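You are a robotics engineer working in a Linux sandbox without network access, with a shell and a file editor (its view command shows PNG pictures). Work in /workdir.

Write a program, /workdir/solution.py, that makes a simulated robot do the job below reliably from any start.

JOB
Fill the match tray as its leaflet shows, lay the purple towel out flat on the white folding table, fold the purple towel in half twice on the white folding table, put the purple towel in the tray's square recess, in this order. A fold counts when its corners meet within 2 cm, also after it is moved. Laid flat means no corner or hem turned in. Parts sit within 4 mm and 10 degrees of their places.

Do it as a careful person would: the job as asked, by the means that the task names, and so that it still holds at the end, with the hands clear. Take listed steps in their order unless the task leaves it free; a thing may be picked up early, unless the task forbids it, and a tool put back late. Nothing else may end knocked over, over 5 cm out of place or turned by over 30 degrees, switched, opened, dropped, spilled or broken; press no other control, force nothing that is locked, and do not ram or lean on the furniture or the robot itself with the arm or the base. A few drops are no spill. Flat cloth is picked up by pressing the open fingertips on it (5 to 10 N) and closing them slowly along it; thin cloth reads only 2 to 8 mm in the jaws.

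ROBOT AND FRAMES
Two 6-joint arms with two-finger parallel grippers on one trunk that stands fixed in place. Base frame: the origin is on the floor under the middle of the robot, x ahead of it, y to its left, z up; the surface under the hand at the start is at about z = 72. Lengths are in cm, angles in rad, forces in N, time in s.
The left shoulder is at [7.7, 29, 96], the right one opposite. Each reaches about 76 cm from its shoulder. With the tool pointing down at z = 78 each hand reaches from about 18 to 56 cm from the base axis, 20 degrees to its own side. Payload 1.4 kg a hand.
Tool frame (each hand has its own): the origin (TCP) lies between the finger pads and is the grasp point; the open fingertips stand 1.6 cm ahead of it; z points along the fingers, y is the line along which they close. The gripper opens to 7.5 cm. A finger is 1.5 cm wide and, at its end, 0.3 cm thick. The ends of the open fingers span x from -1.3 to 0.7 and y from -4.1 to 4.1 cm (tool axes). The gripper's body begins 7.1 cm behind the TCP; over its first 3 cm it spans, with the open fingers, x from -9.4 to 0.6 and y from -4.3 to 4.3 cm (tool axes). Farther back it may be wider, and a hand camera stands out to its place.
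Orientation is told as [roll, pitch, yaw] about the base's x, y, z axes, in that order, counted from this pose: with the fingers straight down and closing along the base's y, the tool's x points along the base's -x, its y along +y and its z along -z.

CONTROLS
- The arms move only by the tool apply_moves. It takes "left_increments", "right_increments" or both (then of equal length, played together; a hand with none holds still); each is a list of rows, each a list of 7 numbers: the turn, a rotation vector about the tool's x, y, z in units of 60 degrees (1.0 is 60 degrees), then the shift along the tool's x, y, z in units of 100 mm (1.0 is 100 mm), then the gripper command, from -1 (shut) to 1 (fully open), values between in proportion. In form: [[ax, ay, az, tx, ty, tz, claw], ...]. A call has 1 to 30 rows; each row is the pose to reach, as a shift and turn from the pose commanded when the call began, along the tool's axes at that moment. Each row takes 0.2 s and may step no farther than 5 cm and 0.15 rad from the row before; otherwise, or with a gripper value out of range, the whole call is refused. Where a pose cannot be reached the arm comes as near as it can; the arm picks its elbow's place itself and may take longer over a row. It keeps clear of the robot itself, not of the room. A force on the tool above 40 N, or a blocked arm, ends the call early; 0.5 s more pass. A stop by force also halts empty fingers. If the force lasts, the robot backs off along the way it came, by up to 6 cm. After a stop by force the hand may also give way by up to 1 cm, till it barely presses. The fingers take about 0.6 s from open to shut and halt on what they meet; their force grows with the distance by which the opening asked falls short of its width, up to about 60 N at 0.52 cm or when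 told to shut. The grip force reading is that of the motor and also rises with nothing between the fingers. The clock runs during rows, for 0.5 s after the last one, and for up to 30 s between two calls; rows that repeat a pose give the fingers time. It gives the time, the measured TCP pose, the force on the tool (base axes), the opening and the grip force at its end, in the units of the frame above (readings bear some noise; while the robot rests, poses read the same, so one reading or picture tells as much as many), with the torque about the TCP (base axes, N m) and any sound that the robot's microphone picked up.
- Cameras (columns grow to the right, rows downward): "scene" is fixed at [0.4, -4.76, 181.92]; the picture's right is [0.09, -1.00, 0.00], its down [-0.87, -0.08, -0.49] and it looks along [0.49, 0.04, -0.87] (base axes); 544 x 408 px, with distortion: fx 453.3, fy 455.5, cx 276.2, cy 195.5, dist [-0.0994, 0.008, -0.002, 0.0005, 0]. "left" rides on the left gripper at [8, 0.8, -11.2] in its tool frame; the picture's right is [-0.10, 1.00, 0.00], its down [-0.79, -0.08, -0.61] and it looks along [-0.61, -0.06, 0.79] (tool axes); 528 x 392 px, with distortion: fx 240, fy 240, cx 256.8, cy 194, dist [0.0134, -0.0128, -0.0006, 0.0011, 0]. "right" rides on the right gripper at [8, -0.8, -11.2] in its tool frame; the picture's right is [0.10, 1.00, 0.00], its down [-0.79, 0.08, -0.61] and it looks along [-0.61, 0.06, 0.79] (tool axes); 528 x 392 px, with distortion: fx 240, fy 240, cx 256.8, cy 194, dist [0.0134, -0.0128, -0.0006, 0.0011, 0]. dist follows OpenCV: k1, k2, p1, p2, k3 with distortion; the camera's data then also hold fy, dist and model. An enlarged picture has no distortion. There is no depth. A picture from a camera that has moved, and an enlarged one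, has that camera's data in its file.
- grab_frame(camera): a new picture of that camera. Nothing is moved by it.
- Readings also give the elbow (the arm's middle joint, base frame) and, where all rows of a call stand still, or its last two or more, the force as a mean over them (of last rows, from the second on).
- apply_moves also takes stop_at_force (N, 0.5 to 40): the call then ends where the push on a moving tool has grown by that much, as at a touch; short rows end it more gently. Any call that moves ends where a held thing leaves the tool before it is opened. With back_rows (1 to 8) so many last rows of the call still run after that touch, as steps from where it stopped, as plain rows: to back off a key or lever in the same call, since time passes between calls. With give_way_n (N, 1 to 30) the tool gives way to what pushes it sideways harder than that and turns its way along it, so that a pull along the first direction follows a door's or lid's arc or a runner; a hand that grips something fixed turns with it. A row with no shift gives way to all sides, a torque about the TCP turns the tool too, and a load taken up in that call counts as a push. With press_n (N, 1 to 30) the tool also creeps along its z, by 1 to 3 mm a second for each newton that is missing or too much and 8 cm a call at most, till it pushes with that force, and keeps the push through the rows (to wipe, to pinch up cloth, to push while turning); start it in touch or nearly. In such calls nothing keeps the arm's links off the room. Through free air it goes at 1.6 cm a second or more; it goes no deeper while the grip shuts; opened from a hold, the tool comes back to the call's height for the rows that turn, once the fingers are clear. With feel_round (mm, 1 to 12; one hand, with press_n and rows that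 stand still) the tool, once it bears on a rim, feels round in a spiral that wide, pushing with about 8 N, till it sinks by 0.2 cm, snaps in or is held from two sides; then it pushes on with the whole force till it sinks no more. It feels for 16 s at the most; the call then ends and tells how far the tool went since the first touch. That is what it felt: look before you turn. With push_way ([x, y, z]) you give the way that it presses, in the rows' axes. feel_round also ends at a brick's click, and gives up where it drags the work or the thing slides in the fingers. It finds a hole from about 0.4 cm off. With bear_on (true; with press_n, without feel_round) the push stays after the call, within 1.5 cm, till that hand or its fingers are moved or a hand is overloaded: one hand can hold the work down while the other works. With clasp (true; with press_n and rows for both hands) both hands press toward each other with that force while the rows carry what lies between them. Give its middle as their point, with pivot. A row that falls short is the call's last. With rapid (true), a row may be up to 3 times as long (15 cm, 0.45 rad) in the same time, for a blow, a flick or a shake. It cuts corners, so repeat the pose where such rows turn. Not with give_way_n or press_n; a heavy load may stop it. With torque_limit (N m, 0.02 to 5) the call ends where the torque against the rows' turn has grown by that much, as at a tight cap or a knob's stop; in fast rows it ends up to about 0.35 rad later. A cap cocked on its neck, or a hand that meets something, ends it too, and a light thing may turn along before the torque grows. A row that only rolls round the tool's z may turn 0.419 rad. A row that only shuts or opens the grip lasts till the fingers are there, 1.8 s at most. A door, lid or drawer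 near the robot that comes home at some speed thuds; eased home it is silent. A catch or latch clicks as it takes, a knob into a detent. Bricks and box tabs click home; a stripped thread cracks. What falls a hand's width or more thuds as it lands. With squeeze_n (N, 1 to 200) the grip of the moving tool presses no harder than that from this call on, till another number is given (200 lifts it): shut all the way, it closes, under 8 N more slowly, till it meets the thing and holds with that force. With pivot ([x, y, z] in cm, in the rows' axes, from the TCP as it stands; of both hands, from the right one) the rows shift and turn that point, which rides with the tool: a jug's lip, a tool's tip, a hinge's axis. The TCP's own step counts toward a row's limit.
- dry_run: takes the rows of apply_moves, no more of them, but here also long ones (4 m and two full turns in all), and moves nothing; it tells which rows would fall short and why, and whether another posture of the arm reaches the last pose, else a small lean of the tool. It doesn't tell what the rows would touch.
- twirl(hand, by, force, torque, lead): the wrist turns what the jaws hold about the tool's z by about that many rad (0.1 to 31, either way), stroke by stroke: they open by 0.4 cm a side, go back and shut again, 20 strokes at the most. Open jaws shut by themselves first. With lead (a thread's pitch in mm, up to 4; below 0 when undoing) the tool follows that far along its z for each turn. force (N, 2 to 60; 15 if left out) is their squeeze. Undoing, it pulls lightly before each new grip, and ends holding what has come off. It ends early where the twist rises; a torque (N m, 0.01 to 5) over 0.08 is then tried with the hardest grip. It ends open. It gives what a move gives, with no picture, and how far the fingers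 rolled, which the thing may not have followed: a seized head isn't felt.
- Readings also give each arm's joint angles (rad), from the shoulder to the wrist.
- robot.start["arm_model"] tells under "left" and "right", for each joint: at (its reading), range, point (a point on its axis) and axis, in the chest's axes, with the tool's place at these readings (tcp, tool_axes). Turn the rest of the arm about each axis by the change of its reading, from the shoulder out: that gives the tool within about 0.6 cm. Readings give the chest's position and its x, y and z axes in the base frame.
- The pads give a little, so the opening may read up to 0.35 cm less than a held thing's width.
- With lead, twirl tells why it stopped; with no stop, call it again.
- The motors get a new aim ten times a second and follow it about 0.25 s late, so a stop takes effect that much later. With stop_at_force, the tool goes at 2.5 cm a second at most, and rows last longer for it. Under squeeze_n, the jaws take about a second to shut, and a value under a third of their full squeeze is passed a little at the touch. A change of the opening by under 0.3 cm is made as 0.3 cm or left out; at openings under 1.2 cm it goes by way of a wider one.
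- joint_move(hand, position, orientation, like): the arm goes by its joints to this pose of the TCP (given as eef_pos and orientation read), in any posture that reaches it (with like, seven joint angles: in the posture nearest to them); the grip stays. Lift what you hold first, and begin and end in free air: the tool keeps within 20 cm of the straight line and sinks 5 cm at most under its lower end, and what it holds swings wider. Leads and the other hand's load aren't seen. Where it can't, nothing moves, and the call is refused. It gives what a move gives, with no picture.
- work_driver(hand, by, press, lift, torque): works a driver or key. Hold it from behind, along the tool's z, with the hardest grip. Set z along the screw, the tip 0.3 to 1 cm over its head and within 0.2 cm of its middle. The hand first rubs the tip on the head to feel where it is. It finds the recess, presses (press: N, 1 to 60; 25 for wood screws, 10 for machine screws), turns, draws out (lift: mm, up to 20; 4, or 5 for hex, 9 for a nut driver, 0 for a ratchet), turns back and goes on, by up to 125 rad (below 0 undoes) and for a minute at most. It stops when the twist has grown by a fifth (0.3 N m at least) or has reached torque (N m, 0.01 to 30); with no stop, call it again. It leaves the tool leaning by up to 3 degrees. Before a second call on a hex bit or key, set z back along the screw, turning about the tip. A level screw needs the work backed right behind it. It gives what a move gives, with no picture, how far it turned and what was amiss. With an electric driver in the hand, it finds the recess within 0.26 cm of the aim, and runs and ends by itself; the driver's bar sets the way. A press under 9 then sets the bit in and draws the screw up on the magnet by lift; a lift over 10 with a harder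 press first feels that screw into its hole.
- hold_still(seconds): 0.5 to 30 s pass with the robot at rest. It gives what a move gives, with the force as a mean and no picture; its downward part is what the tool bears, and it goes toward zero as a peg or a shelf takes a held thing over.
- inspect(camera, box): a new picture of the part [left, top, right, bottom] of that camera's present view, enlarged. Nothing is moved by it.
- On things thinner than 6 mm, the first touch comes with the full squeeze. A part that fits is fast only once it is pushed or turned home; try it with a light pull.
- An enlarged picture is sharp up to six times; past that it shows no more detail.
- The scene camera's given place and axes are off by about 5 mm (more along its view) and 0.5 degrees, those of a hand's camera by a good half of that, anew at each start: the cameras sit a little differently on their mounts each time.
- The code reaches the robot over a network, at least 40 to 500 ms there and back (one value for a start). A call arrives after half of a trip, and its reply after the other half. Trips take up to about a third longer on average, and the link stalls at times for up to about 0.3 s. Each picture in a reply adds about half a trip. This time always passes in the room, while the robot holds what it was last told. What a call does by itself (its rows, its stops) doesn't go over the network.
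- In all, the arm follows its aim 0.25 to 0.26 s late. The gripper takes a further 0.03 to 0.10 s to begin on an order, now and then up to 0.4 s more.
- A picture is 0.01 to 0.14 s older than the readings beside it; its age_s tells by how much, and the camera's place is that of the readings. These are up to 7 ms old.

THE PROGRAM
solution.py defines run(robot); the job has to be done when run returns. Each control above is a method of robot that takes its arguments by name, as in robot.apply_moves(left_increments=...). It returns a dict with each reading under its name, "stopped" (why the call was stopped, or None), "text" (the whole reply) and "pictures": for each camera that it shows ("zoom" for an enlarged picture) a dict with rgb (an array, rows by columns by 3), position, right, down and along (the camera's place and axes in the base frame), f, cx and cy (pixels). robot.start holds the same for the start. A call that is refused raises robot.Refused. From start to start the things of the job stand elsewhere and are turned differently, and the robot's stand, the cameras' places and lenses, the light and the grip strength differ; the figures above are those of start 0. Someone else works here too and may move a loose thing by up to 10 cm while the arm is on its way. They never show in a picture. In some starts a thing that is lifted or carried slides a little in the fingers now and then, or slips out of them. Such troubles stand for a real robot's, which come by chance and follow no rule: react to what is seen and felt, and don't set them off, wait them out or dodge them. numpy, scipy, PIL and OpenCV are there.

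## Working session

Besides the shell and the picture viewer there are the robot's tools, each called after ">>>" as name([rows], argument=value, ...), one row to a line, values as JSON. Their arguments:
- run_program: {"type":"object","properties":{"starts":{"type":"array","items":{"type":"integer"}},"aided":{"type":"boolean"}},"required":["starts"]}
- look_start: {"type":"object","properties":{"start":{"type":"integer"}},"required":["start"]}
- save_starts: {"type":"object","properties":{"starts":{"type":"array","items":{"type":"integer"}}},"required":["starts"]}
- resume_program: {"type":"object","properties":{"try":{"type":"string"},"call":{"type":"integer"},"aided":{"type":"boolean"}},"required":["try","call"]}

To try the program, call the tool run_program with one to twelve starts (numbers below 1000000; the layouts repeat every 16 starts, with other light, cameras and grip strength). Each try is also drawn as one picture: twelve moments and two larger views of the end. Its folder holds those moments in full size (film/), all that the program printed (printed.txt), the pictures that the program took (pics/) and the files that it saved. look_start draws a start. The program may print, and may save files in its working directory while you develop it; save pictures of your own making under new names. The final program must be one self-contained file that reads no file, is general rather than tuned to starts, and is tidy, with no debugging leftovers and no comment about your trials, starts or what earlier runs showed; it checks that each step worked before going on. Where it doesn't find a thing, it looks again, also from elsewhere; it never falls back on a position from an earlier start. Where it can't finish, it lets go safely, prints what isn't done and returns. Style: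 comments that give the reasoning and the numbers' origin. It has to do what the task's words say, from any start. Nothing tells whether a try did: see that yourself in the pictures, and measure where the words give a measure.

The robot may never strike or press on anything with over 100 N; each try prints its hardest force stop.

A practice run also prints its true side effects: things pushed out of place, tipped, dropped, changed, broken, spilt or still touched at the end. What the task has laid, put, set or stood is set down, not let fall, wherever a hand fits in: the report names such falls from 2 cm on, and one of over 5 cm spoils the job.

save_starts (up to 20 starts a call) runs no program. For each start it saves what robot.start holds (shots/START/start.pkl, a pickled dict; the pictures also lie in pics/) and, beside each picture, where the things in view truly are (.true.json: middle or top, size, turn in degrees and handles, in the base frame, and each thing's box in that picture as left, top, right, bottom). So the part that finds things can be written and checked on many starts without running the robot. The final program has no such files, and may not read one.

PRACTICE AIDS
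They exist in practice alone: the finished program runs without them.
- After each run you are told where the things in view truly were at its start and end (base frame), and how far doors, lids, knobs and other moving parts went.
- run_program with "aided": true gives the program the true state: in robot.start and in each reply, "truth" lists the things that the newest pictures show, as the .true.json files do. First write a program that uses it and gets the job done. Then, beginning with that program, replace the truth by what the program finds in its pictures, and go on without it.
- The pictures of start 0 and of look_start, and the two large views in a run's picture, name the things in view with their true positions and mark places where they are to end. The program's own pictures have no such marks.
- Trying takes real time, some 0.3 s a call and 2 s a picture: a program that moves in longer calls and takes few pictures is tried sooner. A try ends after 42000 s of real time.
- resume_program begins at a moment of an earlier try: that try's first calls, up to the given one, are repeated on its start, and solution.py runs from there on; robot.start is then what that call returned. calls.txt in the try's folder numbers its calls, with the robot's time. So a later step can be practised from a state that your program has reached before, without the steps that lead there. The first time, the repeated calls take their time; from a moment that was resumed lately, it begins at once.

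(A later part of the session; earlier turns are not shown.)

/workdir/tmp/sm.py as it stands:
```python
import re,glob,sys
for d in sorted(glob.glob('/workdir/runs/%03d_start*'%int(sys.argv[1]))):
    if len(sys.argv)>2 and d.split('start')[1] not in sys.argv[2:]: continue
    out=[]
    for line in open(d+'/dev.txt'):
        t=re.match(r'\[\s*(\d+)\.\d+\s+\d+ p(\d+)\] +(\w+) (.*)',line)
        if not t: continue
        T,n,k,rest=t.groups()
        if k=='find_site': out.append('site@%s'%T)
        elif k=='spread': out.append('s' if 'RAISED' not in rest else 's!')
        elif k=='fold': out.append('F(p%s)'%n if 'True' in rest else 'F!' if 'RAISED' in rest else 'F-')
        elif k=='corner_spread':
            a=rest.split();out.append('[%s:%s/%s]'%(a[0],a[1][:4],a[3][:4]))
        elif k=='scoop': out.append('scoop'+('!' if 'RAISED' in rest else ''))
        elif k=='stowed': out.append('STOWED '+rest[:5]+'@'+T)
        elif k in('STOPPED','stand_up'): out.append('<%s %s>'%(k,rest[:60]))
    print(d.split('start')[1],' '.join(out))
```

```bash
cd /workdir && cat src/70_cloth.py src/90_main.py
```

```text
# ----------------------------------------------------------------------------------------------- handling cloth

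# By the number of layers: how far inside the rim the inner finger presses, and how much higher than on one layer it
# stands there. Bent up into the jaws, a loose layer falls 0.8 cm short of the one above, so two need more bite.
# Four are scooped up at a crease, and these numbers only tell how they are laid down.
BITE, RISE = {1: 2.7, 2: 3.5, 4: 3.3}, {1: 0.0, 2: 0.45, 4: 1.3}
BESIDE = 0.6        # the outer finger comes down this far outside the rim
SQUASHED = 0.3      # what one layer reads in the shut jaws, and under a pressing fingertip
PRESS = 6.5         # N; the task asks for 5 to 10
SCOOP = 58 * DEG    # a finger pushed along the table jams unless it leans by more than the angle of friction, about 45
GUARD = 2.5         # the robot stops arms that come about this near to each other
HOVER = 6.0         # from this height a hand's camera sees 2.5 cm past the place where the fingers will come down


class Mishap(Exception):
    """The cloth was not caught or has slipped, or an arm was stopped on its way."""


def tip_pose(arm, point, R):
    R = arm.eased(point - R @ pad(R), R)
    return point - R @ pad(R), R


def tip_of(arm):
    p, R, _ = arm.pose
    return p + R @ pad(R)


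class Grasp:
    """A place where the jaws straddle the cloth's rim: a corner or a spot on a hem, with the ways that the edges face.

    With aside, the fingers take the first of a corner's edges that far from the corner.
    """

    def __init__(self, point, sides, layers=1, aside=0.0, bite=None):
        self.point, self.sides, self.layers, self.aside = point, sides, layers, aside
        self.diagonal = len(sides) == 2 and not aside
        self.inward = -unit(sum(sides) if self.diagonal else sides[0])
        self.yaw = heading(self.inward) + math.pi / 2       # of a hand that closes straight across the rim
        self.bite = bite or BITE[layers]
        self.wide, self.shut = self.bite + BESIDE, layers * SQUASHED
        self.rim = point - aside * sides[-1]
        self.spot = self.rim + self.bite * self.inward      # where the inner finger presses

    def shifted(self, step, deeper=0.0):
        return Grasp(self.point + step, self.sides, self.layers, self.aside, self.bite + deeper)

    def span(self, R):
        """The opening that puts the outer finger beside the cloth; jaws that are askew to a hem need more."""
        return self.wide if self.diagonal else self.wide / max(0.7, abs(R[:, 1] @ self.inward))

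    def finger(self, R, opening):
        """The inner fingertip, which is the one on the cloth, in the tool's axes."""
        return pad(R) + [0, math.copysign(opening / 2, R[:, 1] @ self.inward), 0]

    def pose(self, R, opening, lift=0.0):
        """The tool's pose with the inner fingertip on the cloth, given the hand's axes with level jaws.

        On a stack the hand rolls, so that the outer fingertip still reaches the table and gets under the last layer.
        """
        way, rise = math.copysign(1, R[:, 1] @ self.inward) * R[:, 1], RISE[self.layers]
        rolled = rot(math.asin(rise / max(opening, rise + 1.3)) * np.cross(way, UP)) @ R
        # Jaws that are askew to a corner's diagonal still have to cross it inside the cloth.
        inner = self.rim + 1.7 * (self.inward - (self.inward @ way) * way) + self.bite * way if self.diagonal else self.spot
        return inner + (rise + SQUASHED + lift) * UP - rolled @ self.finger(R, opening), rolled

    def scooping(self, R, inside, opening, lift=0.0):
        """The tool's pose and opening with the hand rolled far over and its lower fingertip that far inside the rim."""
        rolled = rot(SCOOP * np.cross(self.inward, UP)) @ R
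        lower = self.rim + inside * self.inward + (SQUASHED + lift) * UP
        return lower - rolled @ (self.finger(R, opening) * [1, -1, 1]), rolled, opening

    def held(self, R):
        """The shut fingertips' place and the tool's axes."""
        p, rolled = self.pose(R, self.shut)
        return p + rolled @ pad(rolled), rolled

    def stances(self, table, arm, freedom):
        """How an arm can pinch here, within freedom (degrees) of closing straight across: (cost, turn, tilt, axes)."""
        body = gripper_points(arm, self.wide)
        upper = np.tile(body[:, 2] < -4, 3)
        for turn, tilt in itertools.product(range(0, 360, 10), (-15, -7, 2, 10, 18, 25, 31, 36, 41)):
            askew, R = abs(wrap(turn, 180)), attitude(self.yaw + turn * DEG, tilt * DEG)
            if askew > freedom or arm.slack(*self.pose(R, self.wide)) < 0.05:
                continue
            poses = [self.pose(R, self.wide), self.pose(R, self.shut), self.pose(R, self.wide, HOVER)]
            slack, points = min(arm.slack(*pose) for pose in poses), np.concatenate([p + body @ axes.T for p, axes in poses])
            # All but the fingers stay above the ball rest, which is 1.2 cm high, and the tray.
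            room = min(table.clearance(points, None, False), table.clearance(points[upper]) - 0.9)
            if slack > 0.05 and room > 0.6:
                yield askew / 40 + ((tilt - 10) / 26) ** 2 + 2 * max(0, 0.25 - slack) + max(0, 1.2 - room), turn, tilt, R

    def found_by(self, rig, arm):
        """The same grasp, measured again by a hand that is over it; None if that hand doesn't see the rim there."""
        outline = Outline([rig.look(arm, [self.point, self.rim], 5.5)], self.rim, 7.0 + self.aside / 2, self.layers)
        point = outline.locate(self.point, self.sides, self.aside)
        if point is None:
            # A corner that is not square, or half hidden by the heap, still shows as the rim's outermost point.
            offsets = outline.points[outline.seen] - self.rim[:2]
            near = offsets[np.linalg.norm(offsets, axis=1) < 1.5]
            if not len(near):
                return None
            point = self.point + at(near[(near @ self.inward[:2] + 0.5 * np.linalg.norm(near, axis=1)).argmin()], 0)
        return self.shifted(point - self.point)


def spacing(poses):
    """How near two arms in these poses, {arm: (place, axes)}, come to each other."""
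    if len(poses) < 2 or math.dist(*(pose[0] for pose in poses.values())) > 55:
        return 20.0
    clouds = []
    for arm, (p, R, *_) in poses.items():
        joints = arm.skeleton(arm.joints(p, R)[0])[0]
        clouds.append(np.r_[np.linspace(joints[0], joints[1], 6), np.linspace(joints[1], joints[2], 6)[1:], joints[3:4],
                            p + gripper_points(arm, 3.0) @ R.T])
    # The links are 10 cm thick; the robot's own guard gives the upper arms, with their motors, a wider berth.
    radii = np.pad([7.0] * 6 + [5.0] * 6, (0, len(clouds[0]) - 12))
    return (cdist(*clouds) - radii - radii[:, None]).min()


def in_turns(paths):
    """Times the arms' rows, together or one after the other, so that they keep apart: (least spacing, rows)."""
    longest, options = max(map(len, paths.values())), []
    for late in None, *paths:
        waits = {arm: longest - len(rows) if late is None else longest * (arm is late) for arm, rows in paths.items()}
        timed = {arm: [arm.pose] * waits[arm] + rows for arm, rows in paths.items()}
        options.append((min(spacing({arm: rows[min(i, len(rows) - 1)] for arm, rows in timed.items()})
                            for i in range(3, 2 * longest + 3)), timed))
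        if options[-1][0] > GUARD:
            break
    return max(options, key=lambda option: option[0])


def passable(table, curve):
    """Whether the arms can take the fingertips along curve(t) -> {arm: (point, axes)}."""
    for t in np.linspace(1, 0.1, 10):
        poses = {arm: tip_pose(arm, *stop) for arm, stop in curve(t).items()}
        if spacing(poses) < GUARD or any(
                arm.slack(p, R) < -0.01 or table.clearance(p + gripper_points(arm, 0.0) @ R.T, None, False) < 0.6
                for arm, (p, R) in poses.items()):
            return False
    return True


def cheapest(options, count):
    """The cheapest ways to pick one option, (cost, ...), for each arm, {arm: options}: (cost, {arm: the rest of it})."""
    picks = heapq.nsmallest(count, itertools.product(*options.values()), key=lambda pick: sum(one[0] for one in pick))
    return [(sum(one[0] for one in pick), {arm: one[1:] for arm, one in zip(options, pick)}) for pick in picks]


def transfer(table, starts, ends, route, freedom, leeway, mirrored=False):
    """The best way to pinch the cloth at starts and lay it down at ends, each {arm: Grasp}, or None.

    The hands turn as the cloth does and keep their tilt, within leeway (degrees); in a fold, mirrored, it passes under the other finger.
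    route makes the curve between the fingertips' poses at both ends. Returns (cost, first axes, last axes).
    """
    def clear(grasps, choices, count):
        """A few of the cheapest choices in which the arms keep apart, low and lifted."""
        return itertools.islice(((cost, pick) for cost, pick in cheapest(choices, count) if all(
            spacing({arm: grasps[arm].pose(pick[arm][0], grasps[arm].shut, lift) for arm in pick}) > GUARD + 0.5
            for lift in (0, HOVER))), 0, count // 50, 3)

    options = {}
    for arm, start in starts.items():
        firsts, options[arm] = list(start.stances(table, arm, freedom)), []
        lasts = list(ends[arm].stances(table, arm, freedom + leeway)) if firsts else []
        for cost, turn, tilt, R in firsts:
            twists = [math.hypot(wrap(last[1] - (180 - turn if mirrored else turn), 360), last[2] - tilt) for last in lasts]
            # The hand takes the shorter way round, which must not lead through the stop of its roll joint.
            onward = [(0.6 * last[0] + twist / 30, last[3]) for last, twist in zip(lasts, twists) if twist <= leeway
                      and abs(swivel(arm, ends[arm].point, last[3]) - swivel(arm, start.point, R)) < 170 * DEG]
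            if onward:
                options[arm].append((cost + min(one[0] for one in onward), R, onward))
        if not options[arm]:
            return None
    for cost, pick in clear(starts, options, 1800):
        for _, last in clear(ends, {arm: onward for arm, (_, onward) in pick.items()}, 600):
            axes = [{arm: one[0] for arm, one in choice.items()} for choice in (pick, last)]
            held = [{arm: grasps[arm].held(R) for arm, R in each.items()} for grasps, each in zip((starts, ends), axes)]
            if passable(table, route(*held)):
                return cost, *axes
    return None


def swivel(arm, point, R):
    """The hand's yaw, counted on through the turret and the roll joint without ever wrapping round."""
    radial = heading(point - SHOULDER[arm.side])
    return radial + wrap(hand_yaw(R) - radial)


def blend(R0, R1, t):
    return R0 @ rot(t * rotvec(R0.T @ R1))


def follow(rig, curve, rows, start=0.0, end=1.0):
    """Takes the fingertips that hold the cloth along a curve, or a part of it."""
    stops = [curve(start + t * (end - start)) for t in ease(np.arange(1, rows + 1) / rows)]
    paths = {arm: [(*tip_pose(arm, *stop[arm]), 0.0) for stop in stops] for arm in stops[0]}
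    if rig.move(paths, touching=True) or any(arm.gap < SQUASHED / 2 or norm(tip_of(arm) - point) > 3
                                             for arm, (point, _) in stops[-1].items()):
        raise Mishap


def in_step(stops, step):
    """Rows that take several arms to their stops, {arm: (place, axes, opening)}, in the same time."""
    count = max(len(arm.path(stop, step=step, rows=2)) for arm, stop in stops.items())
    return {arm: arm.path(stop, step=step, rows=count) for arm, stop in stops.items()}


def trim(rig, stops):
    """Takes out the last millimetres by which friction leaves the arms off their stops."""
    for _ in range(2):
        if all(norm(arm.pose[0] - stop[0]) < 0.17 for arm, stop in stops.items()):
            break
        rig.move(in_step(stops, 0.4), touching=True)


def approach(rig, stops):
    """Brings the hands to their stops over the cloth; where their ways would cross, first to places farther apart."""
    rig.park(*(arm for arm in rig.arms.values() if len(stops) == 2 or arm not in stops))
    for arm in stops:
        rig.renew(arm)
    middle = np.mean([stop[0] for stop in stops.values()], 0)
    for apart in 0.0, 4.0, 8.0:
        paths = {arm: rig.over(arm, p + apart * unit(p - middle), *rest) for arm, (p, *rest) in stops.items()}
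        least, paths = in_turns(paths)
        if least > GUARD - 0.5:
            break
    if least < GUARD - 0.5 or rig.move(paths) or apart and rig.move(in_step(stops, 2.0)):
        raise Mishap


def pinch(rig, grasps, axes):
    """Hovers, looks, presses the open fingertips on the cloth and closes them slowly; a hand that misses tries deeper.

    The inner finger stays where it is and the outer one sweeps the rim up against it, so the towel isn't dragged.
    Returns for each arm the step from the grasp's point, as its camera saw it, to where the inner finger came down.
    """
    def stops(lift):
        return {arm: (*grasp.pose(axes[arm], grasp.span(axes[arm]), lift), grasp.span(axes[arm]))
                for arm, grasp in grasps.items()}

    def pressing(arm, opening, share):
        grasp = grasps[arm]
        force = -share * (PRESS + 0.8 * (grasp.layers - 1)) * UP
        return (*arm.pushing(*grasp.pose(axes[arm], max(opening, grasp.shut)), force), opening)

    approach(rig, stops(HOVER))
    bites = {}
    for _ in range(2):
        grasps = {arm: grasp.found_by(rig, arm) for arm, grasp in grasps.items()}
        if None in grasps.values():
            break
        spans = {arm: stop[2] for arm, stop in stops(0.0).items()}
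        rig.move(in_step(stops(1.3), 1.6), touching=True)
        trim(rig, stops(1.3))
        rig.move(in_step(stops(0.3), 0.4), touching=True)
        rig.move({arm: [pressing(arm, spans[arm], share) for share in (0, 0.35, 0.7, 1)] for arm in grasps}, True)
        for arm, grasp in grasps.items():
            bites[arm] = at(arm.pose[0] + arm.pose[1] @ grasp.finger(axes[arm], spans[arm]) - grasp.point, 0.0)
        # The gripper takes steps of 3 mm or more only, and none under 1.2 cm but the last.
        count = int((min(spans.values()) - 1.3) / 0.33) + 1
        if rig.move({arm: [pressing(arm, opening, 1) for opening in (*np.linspace(spans[arm], 1.3, count)[1:], 0, 0, 0)]
                     for arm in grasps}, True, squeeze_n=200):
            break
        grasps = {arm: grasp.shifted(0.0, 0.7) for arm, grasp in grasps.items() if arm.gap < 0.6 * SQUASHED}
        if not grasps:
            return bites
        rig.move(in_step(stops(HOVER), 1.2), touching=True)
    raise Mishap


def scoop(rig, arm, grasp, R):
    """Slides one fingertip along the table under a stack's crease while the other closes down on it.

    A pinch would bend the stack up into the jaws, which draws the upper layers out of line.
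    """
    approach(rig, {arm: (*grasp.pose(R, 4.0, HOVER), 4.0)})
    grasp = grasp.found_by(rig, arm)
    if grasp is None or rig.move({arm: arm.path(*(grasp.scooping(R, -1.2, 4.0, lift) for lift in (3.5, 0.6)), step=1.6)}):
        raise Mishap
    p, rolled, _ = grasp.scooping(R, -1.2, 4.0)
    rig.move({arm: [(*arm.pushing(p, rolled, -force * UP), 4.0) for force in (0, 1.5, 3)]}, touching=True)
    touch = np.clip(arm.pose[0][2] - p[2], -0.4, 0.4)
    # The upper fingertip comes down 2.8 cm inside the rim, and the lower one passes under it.
    rows = [grasp.scooping(R, inside, 4.0, touch) for inside in np.linspace(-1.2, 2.8 - 4.0 * math.cos(SCOOP), 6)]
    rows += [(*grasp.scooping(R, 2.8 - max(opening, 1.1) * math.cos(SCOOP), max(opening, 1.1), touch)[:2], opening)
             for opening in (*np.linspace(4.0, 1.6, 8)[1:], 0, 0, 0)]
    if rig.move({arm: [(*arm.pushing(p, axes, -1.5 * UP), opening) for p, axes, opening in rows]}, True,
                squeeze_n=200) or arm.gap < 2 * SQUASHED:
        raise Mishap


def unscoop(rig, arm, grasp):
    """The upper finger lifts off the stack, and the lower one slides out sideways from under it."""
    p, R, _ = arm.pose
    way = math.copysign(0.5, R[:, 1] @ grasp.inward) * R[:, 1]
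    rows = [(p + (opening - arm.gap) * way, R, opening) for opening in (1.5, 2.0, 2.5, 3.0, 3.0)]
    rig.move({arm: rows + glide(rows[-1], (rows[-1][0] - 4 * grasp.inward + UP, R, 3.0), 0.6)}, touching=True)
    rig.move({arm: arm.path((arm.pose[0] + HOVER * UP, R), step=1.5)})


def release(rig, grasps, axes):
    """The pinch in reverse: one finger stays on the cloth while the other backs away, so that the rim can unroll."""
    like = next(iter(grasps.values()))
    openings = np.arange(max(1.3, like.shut + 0.5), like.wide + 0.9, 0.45)
    rig.move({arm: [(*grasp.pose(axes[arm], opening), opening) for opening in openings] for arm, grasp in grasps.items()},
             touching=True)
    rig.move(in_step({arm: (*grasp.pose(axes[arm], openings[-1], HOVER), openings[-1]) for arm, grasp in grasps.items()}, 1.5))


# ------------------------------------------------------------------------------------------------------ the job

STEPS = ('fill the tray', 'lay the towel flat', 'fold it in half', 'fold it in half again', 'put it in the recess')


def review(table):
    """Looks into the tray once more. A part that no picture shows in its seat counts as not seated again."""
    unseen = table.parts
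    views = itertools.chain(*(table.views_of(table.tray.point(u, 0), 30, 16) for u in (10, 15)))
    while unseen and (view := next(views, None)):
        unseen = [part for part in unseen if not check_seated(table, view, part)]
    for part in unseen:
        part.centre, part.likeness = None, 0.0
    return not unseen


def run(robot):
    rig, towel, undone = Rig(robot), None, STEPS
    try:
        table = Table(rig, calibrate(rig))
        fill_tray(table)
        undone, towel = STEPS[1:], Towel(table)
        towel.work()
        undone, towel = STEPS[:1], None
        if not review(table):
            fill_tray(table)
        print('The job is done.')
    except (Trouble, robot.Refused) as trouble:
        if towel and towel.folds is not None:
            undone = undone[towel.folds + 1:]
        print(f'Stopped, because {trouble}. Not done: {", ".join(undone)}.')
    rig.park(*rig.arms.values())
```

```bash
cd /workdir && cat src/60_outline.py src/dev2.py tmp/hooks.py tmp/e9.py; cat tmp/e8.py
```

```text
# ---------------------------------------------------------------------------------------------- seeing the towel

TOWEL, LAYER = 25.8, 0.55   # the towel's side and thickness, measured in pictures


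def cross(a, b):
    return a[..., 0] * b[..., 1] - a[..., 1] * b[..., 0]


def line_through(points):
    """The best line through points in the plane: its middle, its way from first to last, and their scatter about it."""
    middle = points.mean(0)
    _, spread, axes = np.linalg.svd(points - middle, full_matrices=False)
    return middle, axes[0] * np.sign(axes[0] @ (points[-1] - points[0])), spread[1] / math.sqrt(len(points))


def square_about(middle, half, yaw=0.0, count=2):
    """A grid of count by count points that fills a level square."""
    shares = np.linspace(-half, half, count)
    return middle + np.array([(x, y, 0) for x in shares for y in shares]) @ rot([0, 0, yaw]).T


def towel_middle(view):
    """The middle of the largest purple patch in a picture, as a list of one point or of none."""
    chart = Chart((10, -70), (85, 80), 0.5)
    mask = (chart.draw(view, purple(view), TABLE + 1.0) > 0.5).astype(np.uint8)
    blobs = cv2.findContours(mask, cv2.RETR_EXTERNAL, cv2.CHAIN_APPROX_SIMPLE)[0]
    area, middle = max(map(hull_area, blobs), key=lambda blob: blob[0], default=(0, None))
    return [at(chart.places(middle), TABLE)] if area * chart.cell ** 2 > 25 else []


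def corner_spread(view, corner, diagonal, layers):
    """How far apart the corners of a stack's layers lie, seen from above; None if the picture doesn't show that place.

    Rays fan out from inside the corner. On each, the first sharp step in brightness is the top layer's rim and the end
    of the purple is the whole stack's. The corners are the outermost points of these two rims.
    """
    radii, ways = np.arange(0, 9, 0.03), np.array([toward(heading(diagonal) + turn * DEG) for turn in range(-48, 49)])
    top, middle = (corner + level * LAYER * UP - 5.5 * diagonal + ways[:, None] * radii[:, None]
                   for level in (layers - 0.1, layers / 2))
    if sample(view.hidden, view.project(top[20:-20, :220]), 1).any() or unit(view.c - corner)[2] < math.cos(28 * DEG):
        return None
    brightness = np.log(sample(view.rgb.mean(2), view.project(top)) + 0.03)
    slope = abs(gaussian_filter(brightness, (0.7, 1.3), (0, 1))) / 0.03
    # Wrinkles change the brightness by less than 55 percent per cm; the innermost 1.8 cm tell the grain.
    step = (slope > max(0.55, 7 * np.median(slope[:, :60]))) & (radii > 1)
    beyond = np.logical_and.accumulate(sample(purple(view), view.project(middle))[:, ::-1] < 0.5, 1)[:, ::-1]
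    corners = []
    for fan, edge, rays in (top, step, [48]), (middle, beyond, [21, 48, 75]):
        rim = fan[np.arange(len(fan)), median_filter(edge.argmax(1), 5)]
        corners += list(rim[(rim @ ways[rays].T).argmax(0), :2])
    return cdist(corners, corners).max()


class Outline:
    """The towel's footprint around middle: points 1 mm apart, counter-clockwise, and which of them are in plain sight."""

    def __init__(self, views, middle, half, layers=1):
        chart, self.ground, self.layers = Chart(middle - half, middle + half, 0.07), middle[2], layers
        cloth = unseen = 1.0
        # A place lies under the cloth if its foot and its top look purple in every picture that shows them.
        # That leaves out the cloth's sides, and much of what a heap hides behind itself.
        levels = self.ground + 0.05, self.ground + layers * LAYER
        for view in views:
            tint, hidden = purple(view), cv2.dilate(view.hidden, np.ones((5, 5), np.uint8)).astype(np.float32)
            blind = np.maximum(*(chart.draw(view, hidden, z, 1.0) for z in levels))
            cloth = np.minimum(cloth, np.maximum(blind, np.minimum(*(chart.draw(view, tint, z) for z in levels))))
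            unseen = np.minimum(unseen, blind)
        unseen[[0, -1]] = unseen[:, [0, -1]] = 1
        mask = ((cloth > 0.5) & (unseen < 0.5)).astype(np.uint8)
        contours = cv2.findContours(mask, cv2.RETR_EXTERNAL, cv2.CHAIN_APPROX_NONE)[0]
        contour = max(contours, key=cv2.contourArea, default=np.zeros((1, 1, 2), np.int32))
        rough = gaussian_filter1d(chart.places(contour[:, 0]), 1.0, axis=0, mode='wrap')
        way = np.r_[0, np.linalg.norm(np.diff(rough, axis=0), axis=1).cumsum()]
        self.points = np.array([np.interp(np.arange(0, way[-1] + 0.05, 0.1), way, k) for k in rough.T]).T
        self.seen = sample(cv2.dilate(unseen, np.ones((5, 5), np.uint8)), chart.pixels(self.points)) == 0
        self.area, self.middle = cv2.contourArea(contour) * chart.cell ** 2, at(self.points.mean(0), self.ground)
        tangents = np.roll(self.points, -3, 0) - np.roll(self.points, 3, 0)
        self.normals = tangents[:, ::-1] * [1, -1] / np.maximum(np.linalg.norm(tangents, axis=1, keepdims=True), 1e-6)

    def rim(self, point, outward):
        """How far beyond a point lies the edge that faces outward; None if none is seen within 2.5 cm."""
        offsets = self.points - point[:2]
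        beyond = offsets @ outward[:2]
        near = self.seen & (abs(cross(offsets, outward)) < 0.6) & (abs(beyond) < 2.5) & (self.normals @ outward[:2] > 0.7)
        return float(np.median(beyond[near])) if near.sum() > 3 else None

    def locate(self, point, sides, aside=0.0):
        """Finds a corner or a place on a hem again near where it is expected, given which ways its edges face; or None.

        With aside, the first edge is measured that far from the corner, and the second may be out of sight.
        """
        for back in 3.0, 1.4:
            steps = []
            for side, distance in zip(sides, (aside or back, back)):
                steps.append(self.rim(point - distance * (sum(sides) - side), side))
                point = point + (steps[-1] or 0.0) * side
        return None if None in steps[:1 if aside else 2] else point

    def oblong(self):
        """The corners of the straight-sided figure that the towel makes, counter-clockwise; None if it makes none.

        A corner that is turned in by 2 cm each way leaves the figure's corner 1.4 cm outside the cloth.
        """
        if self.area < 80:
            return None
        box = cv2.boxPoints(cv2.minAreaRect(self.points.astype(np.float32))).astype(float)
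        box = box[::int(np.sign(cross(box[1] - box[0], box[2] - box[1])))]
        lines = []
        for a, b in zip(box, np.roll(box, -1, 0)):
            share = (self.points - a) @ (b - a) / norm(b - a) ** 2
            own = self.seen & (abs(share - 0.5) < 0.42) & (cross(self.normals, unit(b - a)) > 0.7)
            if own.sum() < 3 * norm(b - a):
                return None
            lines.append(line_through(self.points[own]))
        corners = np.array([a + u * cross(b - a, v) / cross(u, v)
                            for (a, u, _), (b, v, _) in zip(lines, lines[1:] + lines[:1])])
        missing, wavy = cdist(self.points, corners).min(0).max(), max(line[2] for line in lines)
        # In a stack each layer has its own corners, which makes the figure less neat.
        neat = missing < 0.95 + 0.2 * self.layers and wavy < 0.33 + 0.07 * self.layers
        return np.c_[corners, np.full(4, self.ground)] if neat else None

    def tips(self):
        """Where the outline comes to a point, as {index: (likeness to one of the towel's corners, place, sides)}.

        Folds make such points too, but theirs are rounded, or are not square.
        """
        points, count, found = self.points, len(self.points), {}
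        before, after = (np.roll(points, k, 0) - points for k in (9, -9))
        angle = np.arctan2(cross(after, before), (after * before).sum(1)) % (2 * math.pi)
        for i in np.flatnonzero((angle == minimum_filter1d(angle, 25, mode='wrap')) & (angle < 150 * DEG)):
            legs = [(i + sign * np.arange(3, 17)) % count for sign in (1, -1)]
            if self.seen[np.r_[i, legs[0][:8], legs[1][:8]]].all():
                (a, u, bent_a), (b, v, bent_b) = (line_through(points[leg]) for leg in legs)
                blunt = norm(a + u * cross(b - a, v) / max(cross(u, v), 0.2) - points[i])
                askew = math.asin(np.clip(u @ v, -1, 1))
                likeness = math.exp(-(askew / (18 * DEG)) ** 2 - (blunt / 0.25) ** 2 - ((bent_a + bent_b) / 0.06) ** 2)
                found[i] = likeness, at(points[i], self.ground), [toward(heading(-u - v) + k * math.pi / 4) for k in (1, -1)]
        return found

    def hem(self, start, sense):
        """For how many points the outline runs straight from one of them, forward (sense 1) or backward (-1)."""
        run = self.points[(start + sense * np.arange(round(10 * TOWEL) + 15)) % len(self.points)] - self.points[start]
        # A hem that lies flat bows by 3 percent at most.
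        return next((n - 5 for n in range(30, len(run), 5)
                     if abs(cross(run[:n], unit(run[n]))).max() > 0.3 + 0.002 * n), len(run))


# ---- development hooks (logging only)
import pickle as _pk, time as _tm, os as _os, sys as _sys, traceback as _tb
np.set_printoptions(precision=2, suppress=True, linewidth=190)
class Capped(Exception): pass
class D:
    first=None; hard=1200; real=6000; t0=_tm.time(); n=0; truth={}; rig=None; time=0; tag=''; f=None
START=int(_os.getcwd().rsplit('start',1)[-1]) if 'start' in _os.getcwd() else -1
def log(*a):
    if D.f is None: D.f=open('dev.txt','a',buffering=1)
    print('[%6.1f %4d p%d]'%(D.time,_tm.time()-D.t0,D.n),*[round(float(x),3) if isinstance(x,(float,np.floating)) else x for x in a],file=D.f)
class _Spy:
    def __init__(s,robot):
        s._r=robot; s.start=robot.start; s.Refused=robot.Refused; s._note(robot.start)
    def _note(s,r):
        D.time=r.get('time',D.time)
        for t in r.get('truth') or []: D.truth[t['name']]=t
        if r.get('stopped'): log('STOPPED',r['stopped'])
        D.last=r
        if D.first is None: D.first=D.time;D.t0=_tm.time()
        if D.time-D.first>D.hard or _tm.time()-D.t0>D.real: D.hard=D.real=1e9;raise Capped
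        return r
    def __getattr__(s,k):
        f=getattr(s._r,k)
        return lambda **kw: s._note(f(**kw))
_init=Rig.__init__
def _i(self,robot):
    _init(self,_Spy(robot)); D.rig=self
Rig.__init__=_i
_look=Rig.look
def _l(self,arm=None,*a,**k):
    v=_look(self,arm,*a,**k)
    _os.makedirs('v',exist_ok=True)
    white=arm.white if arm else self.white
    d={k:x for k,x in v.__dict__.items() if k not in('rgb','hsv','smooth','hidden')}
    d.update(png=cv2.imencode('.png',np.round(v.rgb*white).astype('u1'))[1],hid=cv2.imencode('.png',v.hidden)[1],white=white,cam=arm.side if arm else 'scene',
             tag=D.tag or _sys._getframe(1).f_code.co_name,truth=dict(D.truth),time=D.time,
             arms={s:dict(read=x.read,offset=x.offset,shift=x.shift,eye=x.eye,eye_axes=x.eye_axes,gap=x.gap,opening=x.opening,force=x.force) for s,x in self.arms.items()})
    _pk.dump(d,open('v/%03d.pkl'%D.n,'wb')); v.number=D.n; D.n+=1
    return v
Rig.look=_l
NAMES={'white ball':'white match ball','red ball':'red match ball','yellow ball':'yellow match ball','blue chalk':'blue match chalk','green chalk':'green match chalk','timer':'sand shot timer','pick':'capped tip pick','shaper':'round tip shaper'}
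def spy(owner,name,fmt=None):
    f=owner[name] if isinstance(owner,dict) else getattr(owner,name)
    def g(*a,**k):
        try: r=f(*a,**k)
        except Exception as e:
            log(name,'RAISED',repr(e)); raise
        try: log(name,*(fmt(r,*a,**k) if fmt else [r]))
        except IndexError: pass
        except Exception as e: log(name,"fmt error",repr(e))
        return r
    if isinstance(owner,dict): owner[name]=g
    else: setattr(owner,name,g)
G=globals()
spy(Tray,'fit',lambda r,s,v,*a:['q',r[1],'dc',r[0].c-v.c,'dR',rotvec(r[0].R@v.R.T)/DEG])
spy(G,'fingertips',lambda r,rig,arm:[arm.side,r and (r[2]-r[0].project(r[1])).ravel()/r[0].scale(r[1][0])])
spy(G,'adjust',lambda r,rig,*a:['tray',r.centre,r.yaw/DEG,*[(a.offset/DEG,a.shift,a.eye) for a in rig.arms.values()]])
def _terr(part,c):
    t=D.truth.get(NAMES[part.name]); return None if t is None or c is None else np.array(c)-t['centre']
spy(G,'plan',lambda r,t,p:[p.name,'cost',r[0],r[1].side,'take yaw/tilt',heading(-r[2][:,0])/DEG,math.asin(r[2][2,0]*-1)/DEG,'seat' if r[4] is None else r[4],'put',heading(-r[3][:,0])/DEG,math.asin(r[3][2,0]*-1)/DEG])
spy(G,'close_look',lambda r,t,a,p:[r,p.centre,'vs truth',_terr(p,p.centre)])
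spy(G,'take_part',lambda r,t,a,p,R:[r and r[0],'gap',a.gap])
spy(G,'sight_seat',lambda r,t,a,p,h:['foot off',p.centre-p.height/2*p.axes[:,2]-r[0],'true',_trueoff(p)-p.height/2*(p.axes[:,2]-UP)-1.4*UP,'lean',p.axes[:2,2]/DEG])
spy(G,'seat_in_pocket',lambda r,t,a,p,h,*k:[r,'foot z',(a.pose[0]+a.pose[1]@h[0])[2]-p.height/2-TRAY_TOP,'F',a.force])
_move=Rig.move
def _m(self,paths,*a,**k):
    r=_move(self,paths,*a,**k);f=_sys._getframe(1)
    if f.f_code.co_name=='push':
        L=f.f_back.f_locals;log('      push',np.array([L['low'],L['aside'],UP])@(L['where']()-L['mouth']),'F',np.array([L['low'],L['aside'],UP])@L['arm'].force)
    return r
Rig.move=_m
spy(G,'check_seated',lambda r,t,a,p:[r,'true off',_trueoff(p),D.truth.get(NAMES[p.name],{}).get('tilt')])
spy(Table,'search',lambda r,t,w:[[(p.name,round(p.likeness,2),None if p.centre is None else round(norm(_terr(p,p.centre)[:2]),1) if _terr(p,p.centre) is not None else '?') for p in w]])
def _trueoff(p):
    T=D.truth.get('wooden match tray');t=D.truth.get(NAMES[p.name])
    return None if not(T and t) else np.array(t['centre'])-p.seat(Tray(*T['centre'][:2],(T['yaw']+90)*DEG))
_play=Rig.play
def _p(self,tracks,touching,options):
    r=_play(self,tracks,touching,options)
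    if r: log('PLAY STOP',r,[(a.side,a.pose[0],t[-1][0]) for a,t in tracks.items()])
    return r
Rig.play=_p
_pfit=Part.fit
def _pf(self,view,c,ax,*a):
    r=_pfit(self,view,c,ax,*a)
    if _sys._getframe(1).f_code.co_name not in('pale_sightings','<genexpr>'): log('   pfit',self.name,'q',r[2],'d',r[0]-c)
    return r
Part.fit=_pf

def tw(): return D.truth.get('purple towel',{})
def own(): return np.array(tw().get('own_corners',np.zeros((4,3))),float)
def tilt_of(R): return round(hand_yaw(R)/DEG),round(math.asin(-R[2,0])/DEG)
def spread4():
    o=own();return 'maxH %.2f max3 %.2f'%(max(norm((a-b)[:2]) for a in o for b in o),max(norm(a-b) for a in o for b in o))
def corners_line(): return ['open',tw().get('lies_open',0),'top',tw().get('top_z'),own().tolist(),spread4()]
_oblong=Outline.oblong
def _ob(r):
    c=_oblong(r);f=c is not None and Figure(c);o=own()
    log('   outline area %.0f seen %.2f miss %.2f wavy %.2f'%(r.area,r.seen.mean(),getattr(r,'missing',9),getattr(r,'wavy',9)),f and (np.array(f.depths),np.array(f.widths)),
        'err',f and np.array([np.linalg.norm((o-k)[:,:2],axis=1).min() for k in c]))
    return c
Outline.oblong=_ob
spy(Towel,'see',lambda r,s:['folds',s.folds,bool(r[0]),[round(h[0],2) for h in sorted(r[1],reverse=True)[:4]],'\n      TRUE',*corners_line()])
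spy(Towel,'find_site',lambda r,s:[r.middle,heading(r.ahead)/DEG])
spy(Towel,'plan_spread',lambda r,s,h:[[(len(g.sides),g.point[:2]) for g in h],r and ['cost',round(float(r[0]),1),'way',r[5][0].round(1),[(a.side,tilt_of(r[1][a]),tilt_of(r[2][a])) for a in r[1]]]])
spy(Grasp,'found_by',lambda r,s,rig,arm:[arm.side,s.point,r and r.point-s.point,'to true',r and (lambda d:d[np.linalg.norm(d[:,:2],axis=1).argmin()])(own()-r.point)])
spy(G,'pinch',lambda r,rig,g,ax:[[(a.side,tilt_of(ax[a]),'gap',round(a.gap,2),'tip',tip_of(a),'bite',r[a]) for a in r]])
spy(G,'follow',lambda r,rig,curve,rows,start=0,end=1.:[rows,[(a.side[0],tip_of(a),'off',tip_of(a)-s[0],round(a.gap,2)) for a,s in curve(end).items()]])
spy(Towel,'fold');spy(Towel,'put_down');spy(Towel,'spread');spy(G,'review')
spy(Towel,'stowed',lambda r,s:[r,'END',s.table.tray.local(own()).round(1).tolist(),spread4(),'top',tw().get('top_z'),'\n     CORNERS',*corners_line()])
_move2=Rig.move
def _m2(self,paths,*a,**k):
    r=_move2(self,paths,*a,**k);f=_sys._getframe(1)
    if f.f_code.co_name in('pinch','release'):
        for arm in paths:
            g=f.f_locals['grasps'][arm];R=f.f_locals['axes'][arm];p,Q,_=arm.pose
            fi=g.finger(R,arm.gap);fo=fi*[1,-1,1];i,o=p+Q@fi-g.point,p+Q@fo-g.point
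            log('      ',f.f_code.co_name,arm.side[0],'inner %.2f z %.2f outer %.2f z %.2f gap %.2f'%(i@g.inward,i[2],o@g.inward,o[2],arm.gap),'F',arm.force)
    return r
Rig.move=_m2
_follow=follow
def follow(rig,curve,rows,start=0.,end=1.):
    _follow(rig,curve,rows,start,end)
    who=_sys._getframe(1).f_code.co_name
    if SHOTS and (who=='stow' or who=='fold' and rows==7 or who=='spread' and rows in(18,) or who=='unfold' and rows==4):
        D.tag=who+' %d'%rows
        arms=list(curve(0))
        if who!='spread': [rig.look(a,[tip_of(a)],8) for a in arms]
        if who!='fold' and rows>10: rig.look(None,[tip_of(a)-8*UP for a in arms],20)
        D.tag='';log('   own',own().tolist(),spread4())
SHOTS=True
def packet():
    """corner offsets in the packet's frame (x toward the fold-1 crease, y away from the fold-2 crease), top to bottom"""
    o=own();m=o.mean(0);d=unit((np.array(tw()['centre'])-m)*[1,1,0]);A=rot([0,0,heading(d)+math.pi/4])
    p=(o[np.argsort(-o[:,2])]-[0,0,72.3])@A
    return 'PACKET '+' '.join('[%.1f %.1f %.1f]'%tuple(q-p[-1]*[1,1,0]) for q in p)+' '+spread4()
spy(G,'transfer',lambda r,t,s,e,route,*a,**k:[bool(r),getattr(route,'args',[''])[0]] if _sys._getframe(2).f_code.co_name!='plan_spread' else [][0])
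spy(Towel,'plan_stow',lambda r,s,a,f:[tilt_of(r[2]),tilt_of(r[3]),'end',s.table.tray.local(r[1].point)])
spy(G,'scoop',lambda r,rig,a,g,R:['gap',round(a.gap,2),'tip',tip_of(a),'F',a.force])
spy(G,'approach',lambda r,rig,stops:[][0])
def closeups(self,tag,hand=True):
    """pictures for developing the corner check"""
    rig,table=self.rig,self.table
    rig.park(*self.hands,clear=square_about(self.middle,16))
    o=own();spots=[o[o[:,1].argmax()]]+([o[o[:,1].argmin()]] if self.folds==1 else [])
    for p in spots: D.tag=tag+' scene';rig.look(None,[p],5)
    if hand:
        D.tag=tag+' hand';arm=rig.arms['left' if tag!='stowed' else 'right']
        pose=table.lookout(arm,at(o.mean(0),TABLE),28)
        if pose:
            rig.go(arm,*pose,OPEN)
            for p in spots: rig.look(arm,[p],5)
    D.tag='';log('closeups',tag,'CORNERS',*corners_line())
_stowed=Towel.stowed
def _s(self):
    r=_stowed(self)
    if CLOSE: closeups(self,'stowed')
    return r
Towel.stowed=_s
CLOSE=True

CLOSE=False
_cs=corner_spread
def corner_spread(view,corner,diagonal,layers):
    r=_cs(view,corner,diagonal,layers);o=own();o=o[np.argsort(np.linalg.norm((o-corner)[:,:2],axis=1))[:layers]]
    log('   corner_spread',layers,r,'true',cdist(o[:,:2],o[:,:2]).max());return r
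spy(Towel,'corners_meet')
spy(G,'plan_standing',lambda r,t,p:[p.name,p.centre,p.axes[:,2],r and (r[0].side,r[1][0],tilt_of(r[1][1]),r[2][0],tilt_of(r[2][1]))])
spy(G,'stand_up',lambda r,t,p,*a:[D.truth.get(NAMES[p.name])])
CAP=1000
_see9=Towel.see
def _s9(self):
    if D.time>CAP and self.folds is None or D.time>CAP+100: raise Trouble('dev cap')
    return _see9(self)
Towel.see=_s9
_fetch9=fetch
def fetch(table,part):
    if D.time>CAP-300: raise Trouble('dev cap')
    return _fetch9(table,part)
_run=run
def run(robot):
    try: _run(robot)
    except Exception as e:
        log(_tb.format_exc()); print('error',repr(e))
    D.rig.look();log('FINAL CORNERS',*corners_line());print(spread4())

CLOTH_ONLY=(4,5,12,20,21,28,36,37,44,52,53,60)
ROUNDS=9
if START in CLOTH_ONLY:
    def fill_tray(table): table.search(table.parts)
    def review(table): return True
_run=run
def run(robot):
    try: _run(robot)
    except Exception as e:
        log(_tb.format_exc()); print('error',repr(e))
    D.rig.look();log('FINAL CORNERS',*corners_line());print(spread4())
```

```bash
cd /workdir && grep -n "def unfold" -A40 runs/026_start112/solution.py | head -70; cat tmp/ed.py; cat tmp/fo.py; python tmp/fo.py 043 128 129 130 131 132 133 134 135 136 137 138 139 140 141 142 143 2>&1 | head -80
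```

```text
2328:    def unfold(self, figure):
2329-        """Takes the last fold back. A hand that is rolled as for half of a stack's layers catches only the upper half."""
2330-        if self.folds == 1:
2331-            starts, ends = ({arm: figure.hem(i, j) for arm, j in self.hands.items()} for i in (-1, 1))
2332-        else:
2333-            starts, ends = ({self.rig.arms['left']: figure.side(j, 2)} for j in (1, -1))
2334-        # The upper rim may lie inside the one that shows, hence the deeper bite. Half a centimetre more pulls the crease out.
2335-        lift = (RISE[2 ** self.folds] - RISE[2 ** (self.folds - 1)]) * UP
2336-        starts = {arm: start.shifted(lift, 0.6) for arm, start in starts.items()}
2337-        ends = {arm: end.shifted((TOWEL / 2 + 0.5) * end.sides[0], 0.6) for arm, end in ends.items()}
2338-        plan = transfer(self.table, starts, ends, self.arch, 30, 30, mirrored=True)
2339-        if not plan:
2340-            return False
2341-        _, first, last = plan
2342-        pinch(self.rig, starts, first)
2343-        curve = self.arch({arm: (tip_of(arm), arm.pose[1]) for arm in starts},
2344-                          {arm: end.held(last[arm]) for arm, end in ends.items()})
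2345-        follow(self.rig, curve, 4, 0.0, 0.1)
2346-        follow(self.rig, curve, 22, 0.1)
2347-        release(self.rig, ends, last)
2348-        self.folds -= 1
2349-        return True
2350-
2351-    # ---- putting it in the tray
2352-
2353-    @staticmethod
2354-    def sledging(arm, start, end, scooped, first, last):
2355-        """The curve that draws the packet along behind its raised crease, from the fingertips' pose scooped.
2356-
2357-        Hanging free, its layers would swing apart. 4.5 cm up, the leading edge clears the ball rest and the tray's rim.
2358-        """
2359-        (origin, R0), (goal, R1) = scooped, end.held(last)
2360-        length = norm(goal - origin)
2361-        knots = np.array([origin, origin - length / 4 * start.inward, goal + length / 2 * end.inward, goal])
2362-
2363-        def curve(t):
2364-            place = np.array([(1 - t) ** 3, 3 * t * (1 - t) ** 2, 3 * t * t * (1 - t), t ** 3]) @ knots
2365-            gone = norm((place - origin)[:2])
2366-            rise = min(1.0, gone / 3, norm((place - goal)[:2]) / 7)
2367-            R = blend(blend(R0, start.held(first)[1], ramp(gone, 2, 10)), R1, ramp(t, 0.25, 0.75))
2368-            return {arm: (at(place, place[2] + rise * (TABLE + 4.5 - place[2])), R)}
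def sub(path,old,new,count=1):
    path='/workdir/src/'+path;s=open(path).read()
    assert old in s,(path,old[:60])
    open(path,'w').write(s.replace(old,new) if count==0 else s.replace(old,new,count))
def between(path,a,b,new):
    path='/workdir/src/'+path;s=open(path).read();i=s.index(a);j=s.index(b,i) if b else len(s)
    open(path,'w').write(s[:i]+new+s[j:])
B,R,T,P,F,C,M,DV='10_base.py','20_rig.py','30_tray.py','40_parts.py','50_fill.py','60_cloth.py','90_main.py','dev2.py'
# fo.py RUN starts: corner offsets after each fold / stow, in the towel's axes (ahead,left), relative to the bottom near-right corner
import sys,re,numpy as np
np.set_printoptions(precision=1,suppress=True,linewidth=200,floatmode='fixed',sign=' ')
for s in sys.argv[2:]:
    L=open(f'/workdir/runs/{sys.argv[1]}_start{s}/dev.txt').read().split('\n');last=None;n=0;pend=False
    for i,l in enumerate(L):
        if '] fold True' in l: pend=True;n+=1
        if 'TRUE open' in l or 'CORNERS' in l:
            o=np.array(eval(re.search(r'(\[\[.*\]\])',l)[1]));op=float(l.split('open')[1].split()[0])
            if op>0.93:
                m=o.mean(0);e=[o[1]-o[0],o[2]-o[1]];a=max([k*x for x in e for k in(1,-1)],key=lambda x:x[0]);a=a/np.linalg.norm(a);lf=np.cross([0,0,1],a);A=np.array([a,lf,[0,0,1]])
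                idx={(i,j):int((o@(i*a+j*lf)).argmax()) for i in(1,-1) for j in(1,-1)};order=[idx[-1,-1],idx[1,-1],idx[1,1],idx[-1,1]];n=0;o0=o
            elif pend or 'CORNERS' in l:
                p=(o[order]-[0,0,72.3])@A.T
                if n==1: print(s,'fold1 R',p[1]-p[0],'L',p[2]-p[3],'moved',((o-o0)[order]@A.T)[[0,3],:2].ravel())
                else: print(s,'  fold2' if pend else '  later',*(q-p[0]*[1,1,0] for q in p),'max %.2f'%max(np.hypot(*(x-y)[:2]) for x in p for y in p))
            pend=False
128 fold1 R [-0.8  1.6  1.5] L [ 1.0  0.5  0.6] moved [ 0.9 -0.7  0.3  0.2]
128 fold1 R [ 1.4 -0.2  0.7] L [ 1.2  1.5  1.8] moved [11.4 -3.1 12.1 -3.1]
129 fold1 R [-0.5  0.7  0.8] L [ 0.3 -0.3  0.9] moved [ 0.7 -0.9 -0.1 -0.7]
129   fold2 [ 0.0  0.0  1.9] [-0.3  1.0  0.9] [-0.4 -0.9  0.6] [-0.6 -0.7  0.0] max 1.90
129   later [ 0.0  0.0  2.3] [ 0.5  1.4  1.3] [ 0.5  0.0  0.9] [ 0.0 -0.8  0.4] max 2.25
129   later [ 0.0  0.0  2.3] [ 0.5  1.4  1.3] [ 0.5  0.0  0.9] [ 0.0 -0.8  0.4] max 2.25
Traceback (most recent call last):
  File "/workdir/tmp/fo.py", line 5, in <module>
    L=open(f'/workdir/runs/{sys.argv[1]}_start{s}/dev.txt').read().split('\n');last=None;n=0;pend=False
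      ~~~~^^^^^^^^^^^^^^^^^^^^^^^^^^^^^^^^^^^^^^^^^^^^^^^^^
FileNotFoundError: [Errno 2] No such file or directory: '/workdir/runs/043_start130/dev.txt'
```

```bash
cd /workdir && python tmp/sm.py 043 2>&1 | cut -c1-700; cat tmp/mock.py | head -60
```

```text
128 site@429 s s s s s F(p108) [2:1.58/1.17] [2:2.04/1.80] s s s s s s
129 site@298 s s F(p71) [2:0.43/0.42] [2:1.03/0.86] F(p78) [4:1.17/1.90] scoop [4:1.50/2.25] STOWED True @507
131 site@410 <STOPPED stopped in row 17 (right hand): the held thing left the tool> s! s s s s F(p94) [2:1.24/0.92] [2:0.77/0.53] F(p101) [4:1.07/1.58] scoop [4:1.86/2.00] STOWED False@825 s s s s
132 site@438 s s F(p80) [2:1.16/0.80] [2:1.29/1.07] F(p87) [4:1.13/1.45] <STOPPED stopped in row 8 (right hand): the force on the tool passed > scoop! [4:1.29/1.45] scoop [4:1.39/1.60] STOWED True @711
133 site@336 s s s F(p80) [2:1.07/0.72] [2:1.83/1.64] F(p87) [4:2.43/2.0] s s s s s! s s s s
135 site@315 s! s s s F(p87) [2:0.85/0.36] [2:1.3/0.98] F(p94) [4:0.96/1.11] scoop [4:1.47/1.6] STOWED True @643
136 site@288 s s s F(p80) [2:None/1.25] [2:1.65/1.25] [2:None/1.17] [2:1.55/1.17] F(p90) [4:None/1.30] [4:1.03/1.30] scoop [4:None/1.60] [4:1.32/1.60] STOWED True @629
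137 site@356 s s! s s s F(p99) [2:None/0.5] [2:0.68/0.5] [2:None/1.0] [2:1.10/1.0] F(p108) [4:None/2.34] [4:2.81/2.34] s s s s s
138 site@369 s s F(p75) [2:None/1.47] [2:1.85/1.47] s s s s s s s F(p126) [2:None/0.76] [2:1.16/0.76] [2:None/1.00] [2:0.95/1.00] F(p135) [4:None/1.62] [4:2.44/1.62] s
139 site@331 s s s s F(p85) [2:0.91/0.72] [2:1.27/1.08] F(p92) [4:1.06/1.08] scoop [4:1.99/1.83] STOWED False@665 s s s s s s F(p143) [2:1.16/0.98] [2:0.72/0.53] F(p150) [4:2.24/1.56] s
140 site@310 s s F(p73) [2:None/0.1] [2:0.35/0.1] [2:None/0.5] [2:0.85/0.5] F(p83) [4:None/1.3] [4:1.47/1.3] scoop [4:None/1.72] [4:1.84/1.72] STOWED True @615
143 site@355 s s <STOPPED stopped in row 3 (right hand): the held thing left the tool;> s! s! s! s s s s! s s
# kinematic dry run of the cloth stages on every layout: mock.py "[starts]" [noise]
exec(open('/workdir/tmp/lib.py').read())
class M: stage='';worst={}
def gap2(poses): return spacing(poses)
def gap2_old(poses):
    clouds=[]
    for arm,(p,R) in poses.items():
        j=arm.skeleton(arm.joints(p,R)[0])[0];clouds.append(np.r_[np.linspace(j[1],j[2],6),j[3:4],p+gripper_points(arm,3.0)@R.T])
    r=np.where(np.arange(len(clouds[0]))<7,5.0,0.0);return (cdist(*clouds)-r-r[:,None]).min()
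def play(self,tracks,touching,options):
    n=len(next(iter(tracks.values())))
    for i in range(n):
        poses={a:a.pose[:2] for a in self.arms.values()};w=M.worst.setdefault(M.stage,[9,9,9])
        for arm,t in tracks.items():
            q,st=solve(arm.side,*t[i][:2]);p,R=arm.pose_at(q);w[0]=min(w[0],(q-LIMITS[:,0]).min(),(LIMITS[:,1]-q).min())
            w[1]=min(w[1],M.table.clearance(p+gripper_points(arm,3.0)@R.T,None,False));poses[arm]=p,R
        if norm(np.subtract(*[x[0] for x in poses.values()]))<45: w[2]=min(w[2],gap2(poses))
    for arm,t in tracks.items():
        arm.command,arm.opening=t[-1][:2],t[-1][2];arm.read=solve(arm.side,*arm.command)[0];arm.gap=max(.9,arm.opening)
Rig.play=play;Rig.renew=lambda s,a:None;Rig.look=lambda s,*a,**k:s.scene;Arm.pushing=lambda s,p,R,f:(p,R)
def bare_table(*v,**k):
    chart=Chart((10,-70),(75,80),.5);P=np.dstack([chart.xy,chart.xy[...,0]*0+72]).reshape(-1,3);u,w,_=M.table.tray.local(P).T
    k=M.T['black ball rest'];L=(P-k['centre'])@rot([0,0,k['yaw']*DEG])
    bare=(u>-20)&(u<27)&(w>11)&(w<75)&~((abs(L[:,0])<3.5)&(abs(L[:,1])<12))&(P[:,0]>19)
    return chart,cv2.distanceTransform(np.pad(bare.reshape(chart.xy.shape[:2]),1).astype('u1'),cv2.DIST_L2,5)[1:-1,1:-1]*.5
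Grasp.found_by=lambda s,*a:s
Table.update_tray=lambda *a:None
def att(R): return round(hand_yaw(R)/DEG),round(math.asin(-R[2,0])/DEG)
_p=pinch;_r=release;_ps=Towel.plan_stow
def ps(s,a,f):
    r=_ps(s,a,f);M.info.append('STOW tilt %d u %.1f'%(att(r[2])[1],s.table.tray.local(r[1].rim)[0]-RECESS_U));return r
Towel.plan_stow=ps
def pinch(rig,g,ax): M.info.append(M.stage+' '+str([att(R) for R in ax.values()]).replace(' ',''));return _p(rig,g,ax)
def release(rig,g,ax): M.info.append('>'+str([att(R) for R in ax.values()]).replace(' ',''));return _r(rig,g,ax)
def setup(s):
    rig=rig_of(s);M.T=T=truth(s);t=T['wooden match tray'];tray=Tray(*t['centre'][:2],(t['yaw']+90)*DEG)
    M.table=table=Table(rig,tray);M.worst={};M.info=[]
    for a in rig.arms.values(): a.band*=0
    for p in table.parts: p.centre,p.axes,p.seated=p.seat(tray),tray.axes,True
    M.stage='site';return Towel(table)
def obl(table,corner):
    out=[round(math.degrees(math.acos(unit(table.rig.scene.c-corner)[2])))]
    for arm in sorted(table.rig.arms.values(),key=lambda arm:norm(corner-SHOULDER[arm.side])):
        pose=table.lookout(arm,corner,27)
        out.append(pose and round(math.degrees(math.acos(unit(pose[0]+pose[1]@arm.eye-corner)[2]))))
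    return out
if __name__=='__main__':
  rs=np.random.RandomState(1);noise=float(sys.argv[2]) if len(sys.argv)>2 else 0
  for s in eval(sys.argv[1]):
    t0=time.time();tw=setup(s);rig=tw.rig;S=tw.site;tray=tw.table.tray;out=[]
    if noise: S=Figure.upright(S.middle+np.r_[rs.randn(2)*noise,0],TOWEL/2,heading(S.ahead)+rs.randn()*3*DEG*noise)
    try:
        for i in 1,-1:
            M.stage='spread%d'%i;tw.middle=S.middle;tw.spread([(1,0,[S.hem(i,1),S.hem(i,-1)])]);rig.park(*tw.hands)
        M.stage='fold1';tw.folds=0;out.append(tw.fold(S))
        c=S.corners;mid={j:(c[1,j]+c[-1,j])/2 for j in(1,-1)};H=Figure(np.array([c[-1,-1],mid[-1],mid[1],c[-1,1]]))
        out.append([obl(tw.table,k) for k in (c[-1,1],c[-1,-1],tray.point(RECESS_U-6.5,6.5,TRAY_FLOOR))])
        rig.park(*tw.hands);M.stage='fold2';tw.folds=1;out.append(tw.fold(H))
        Q=Figure(np.array([c[-1,1],mid[1],S.middle,(c[-1,-1]+c[-1,1])/2]));rig.park(*tw.hands);M.stage='stow';tw.stow(Q)
    except (Trouble,Mishap) as e: out.append(repr(e))
```

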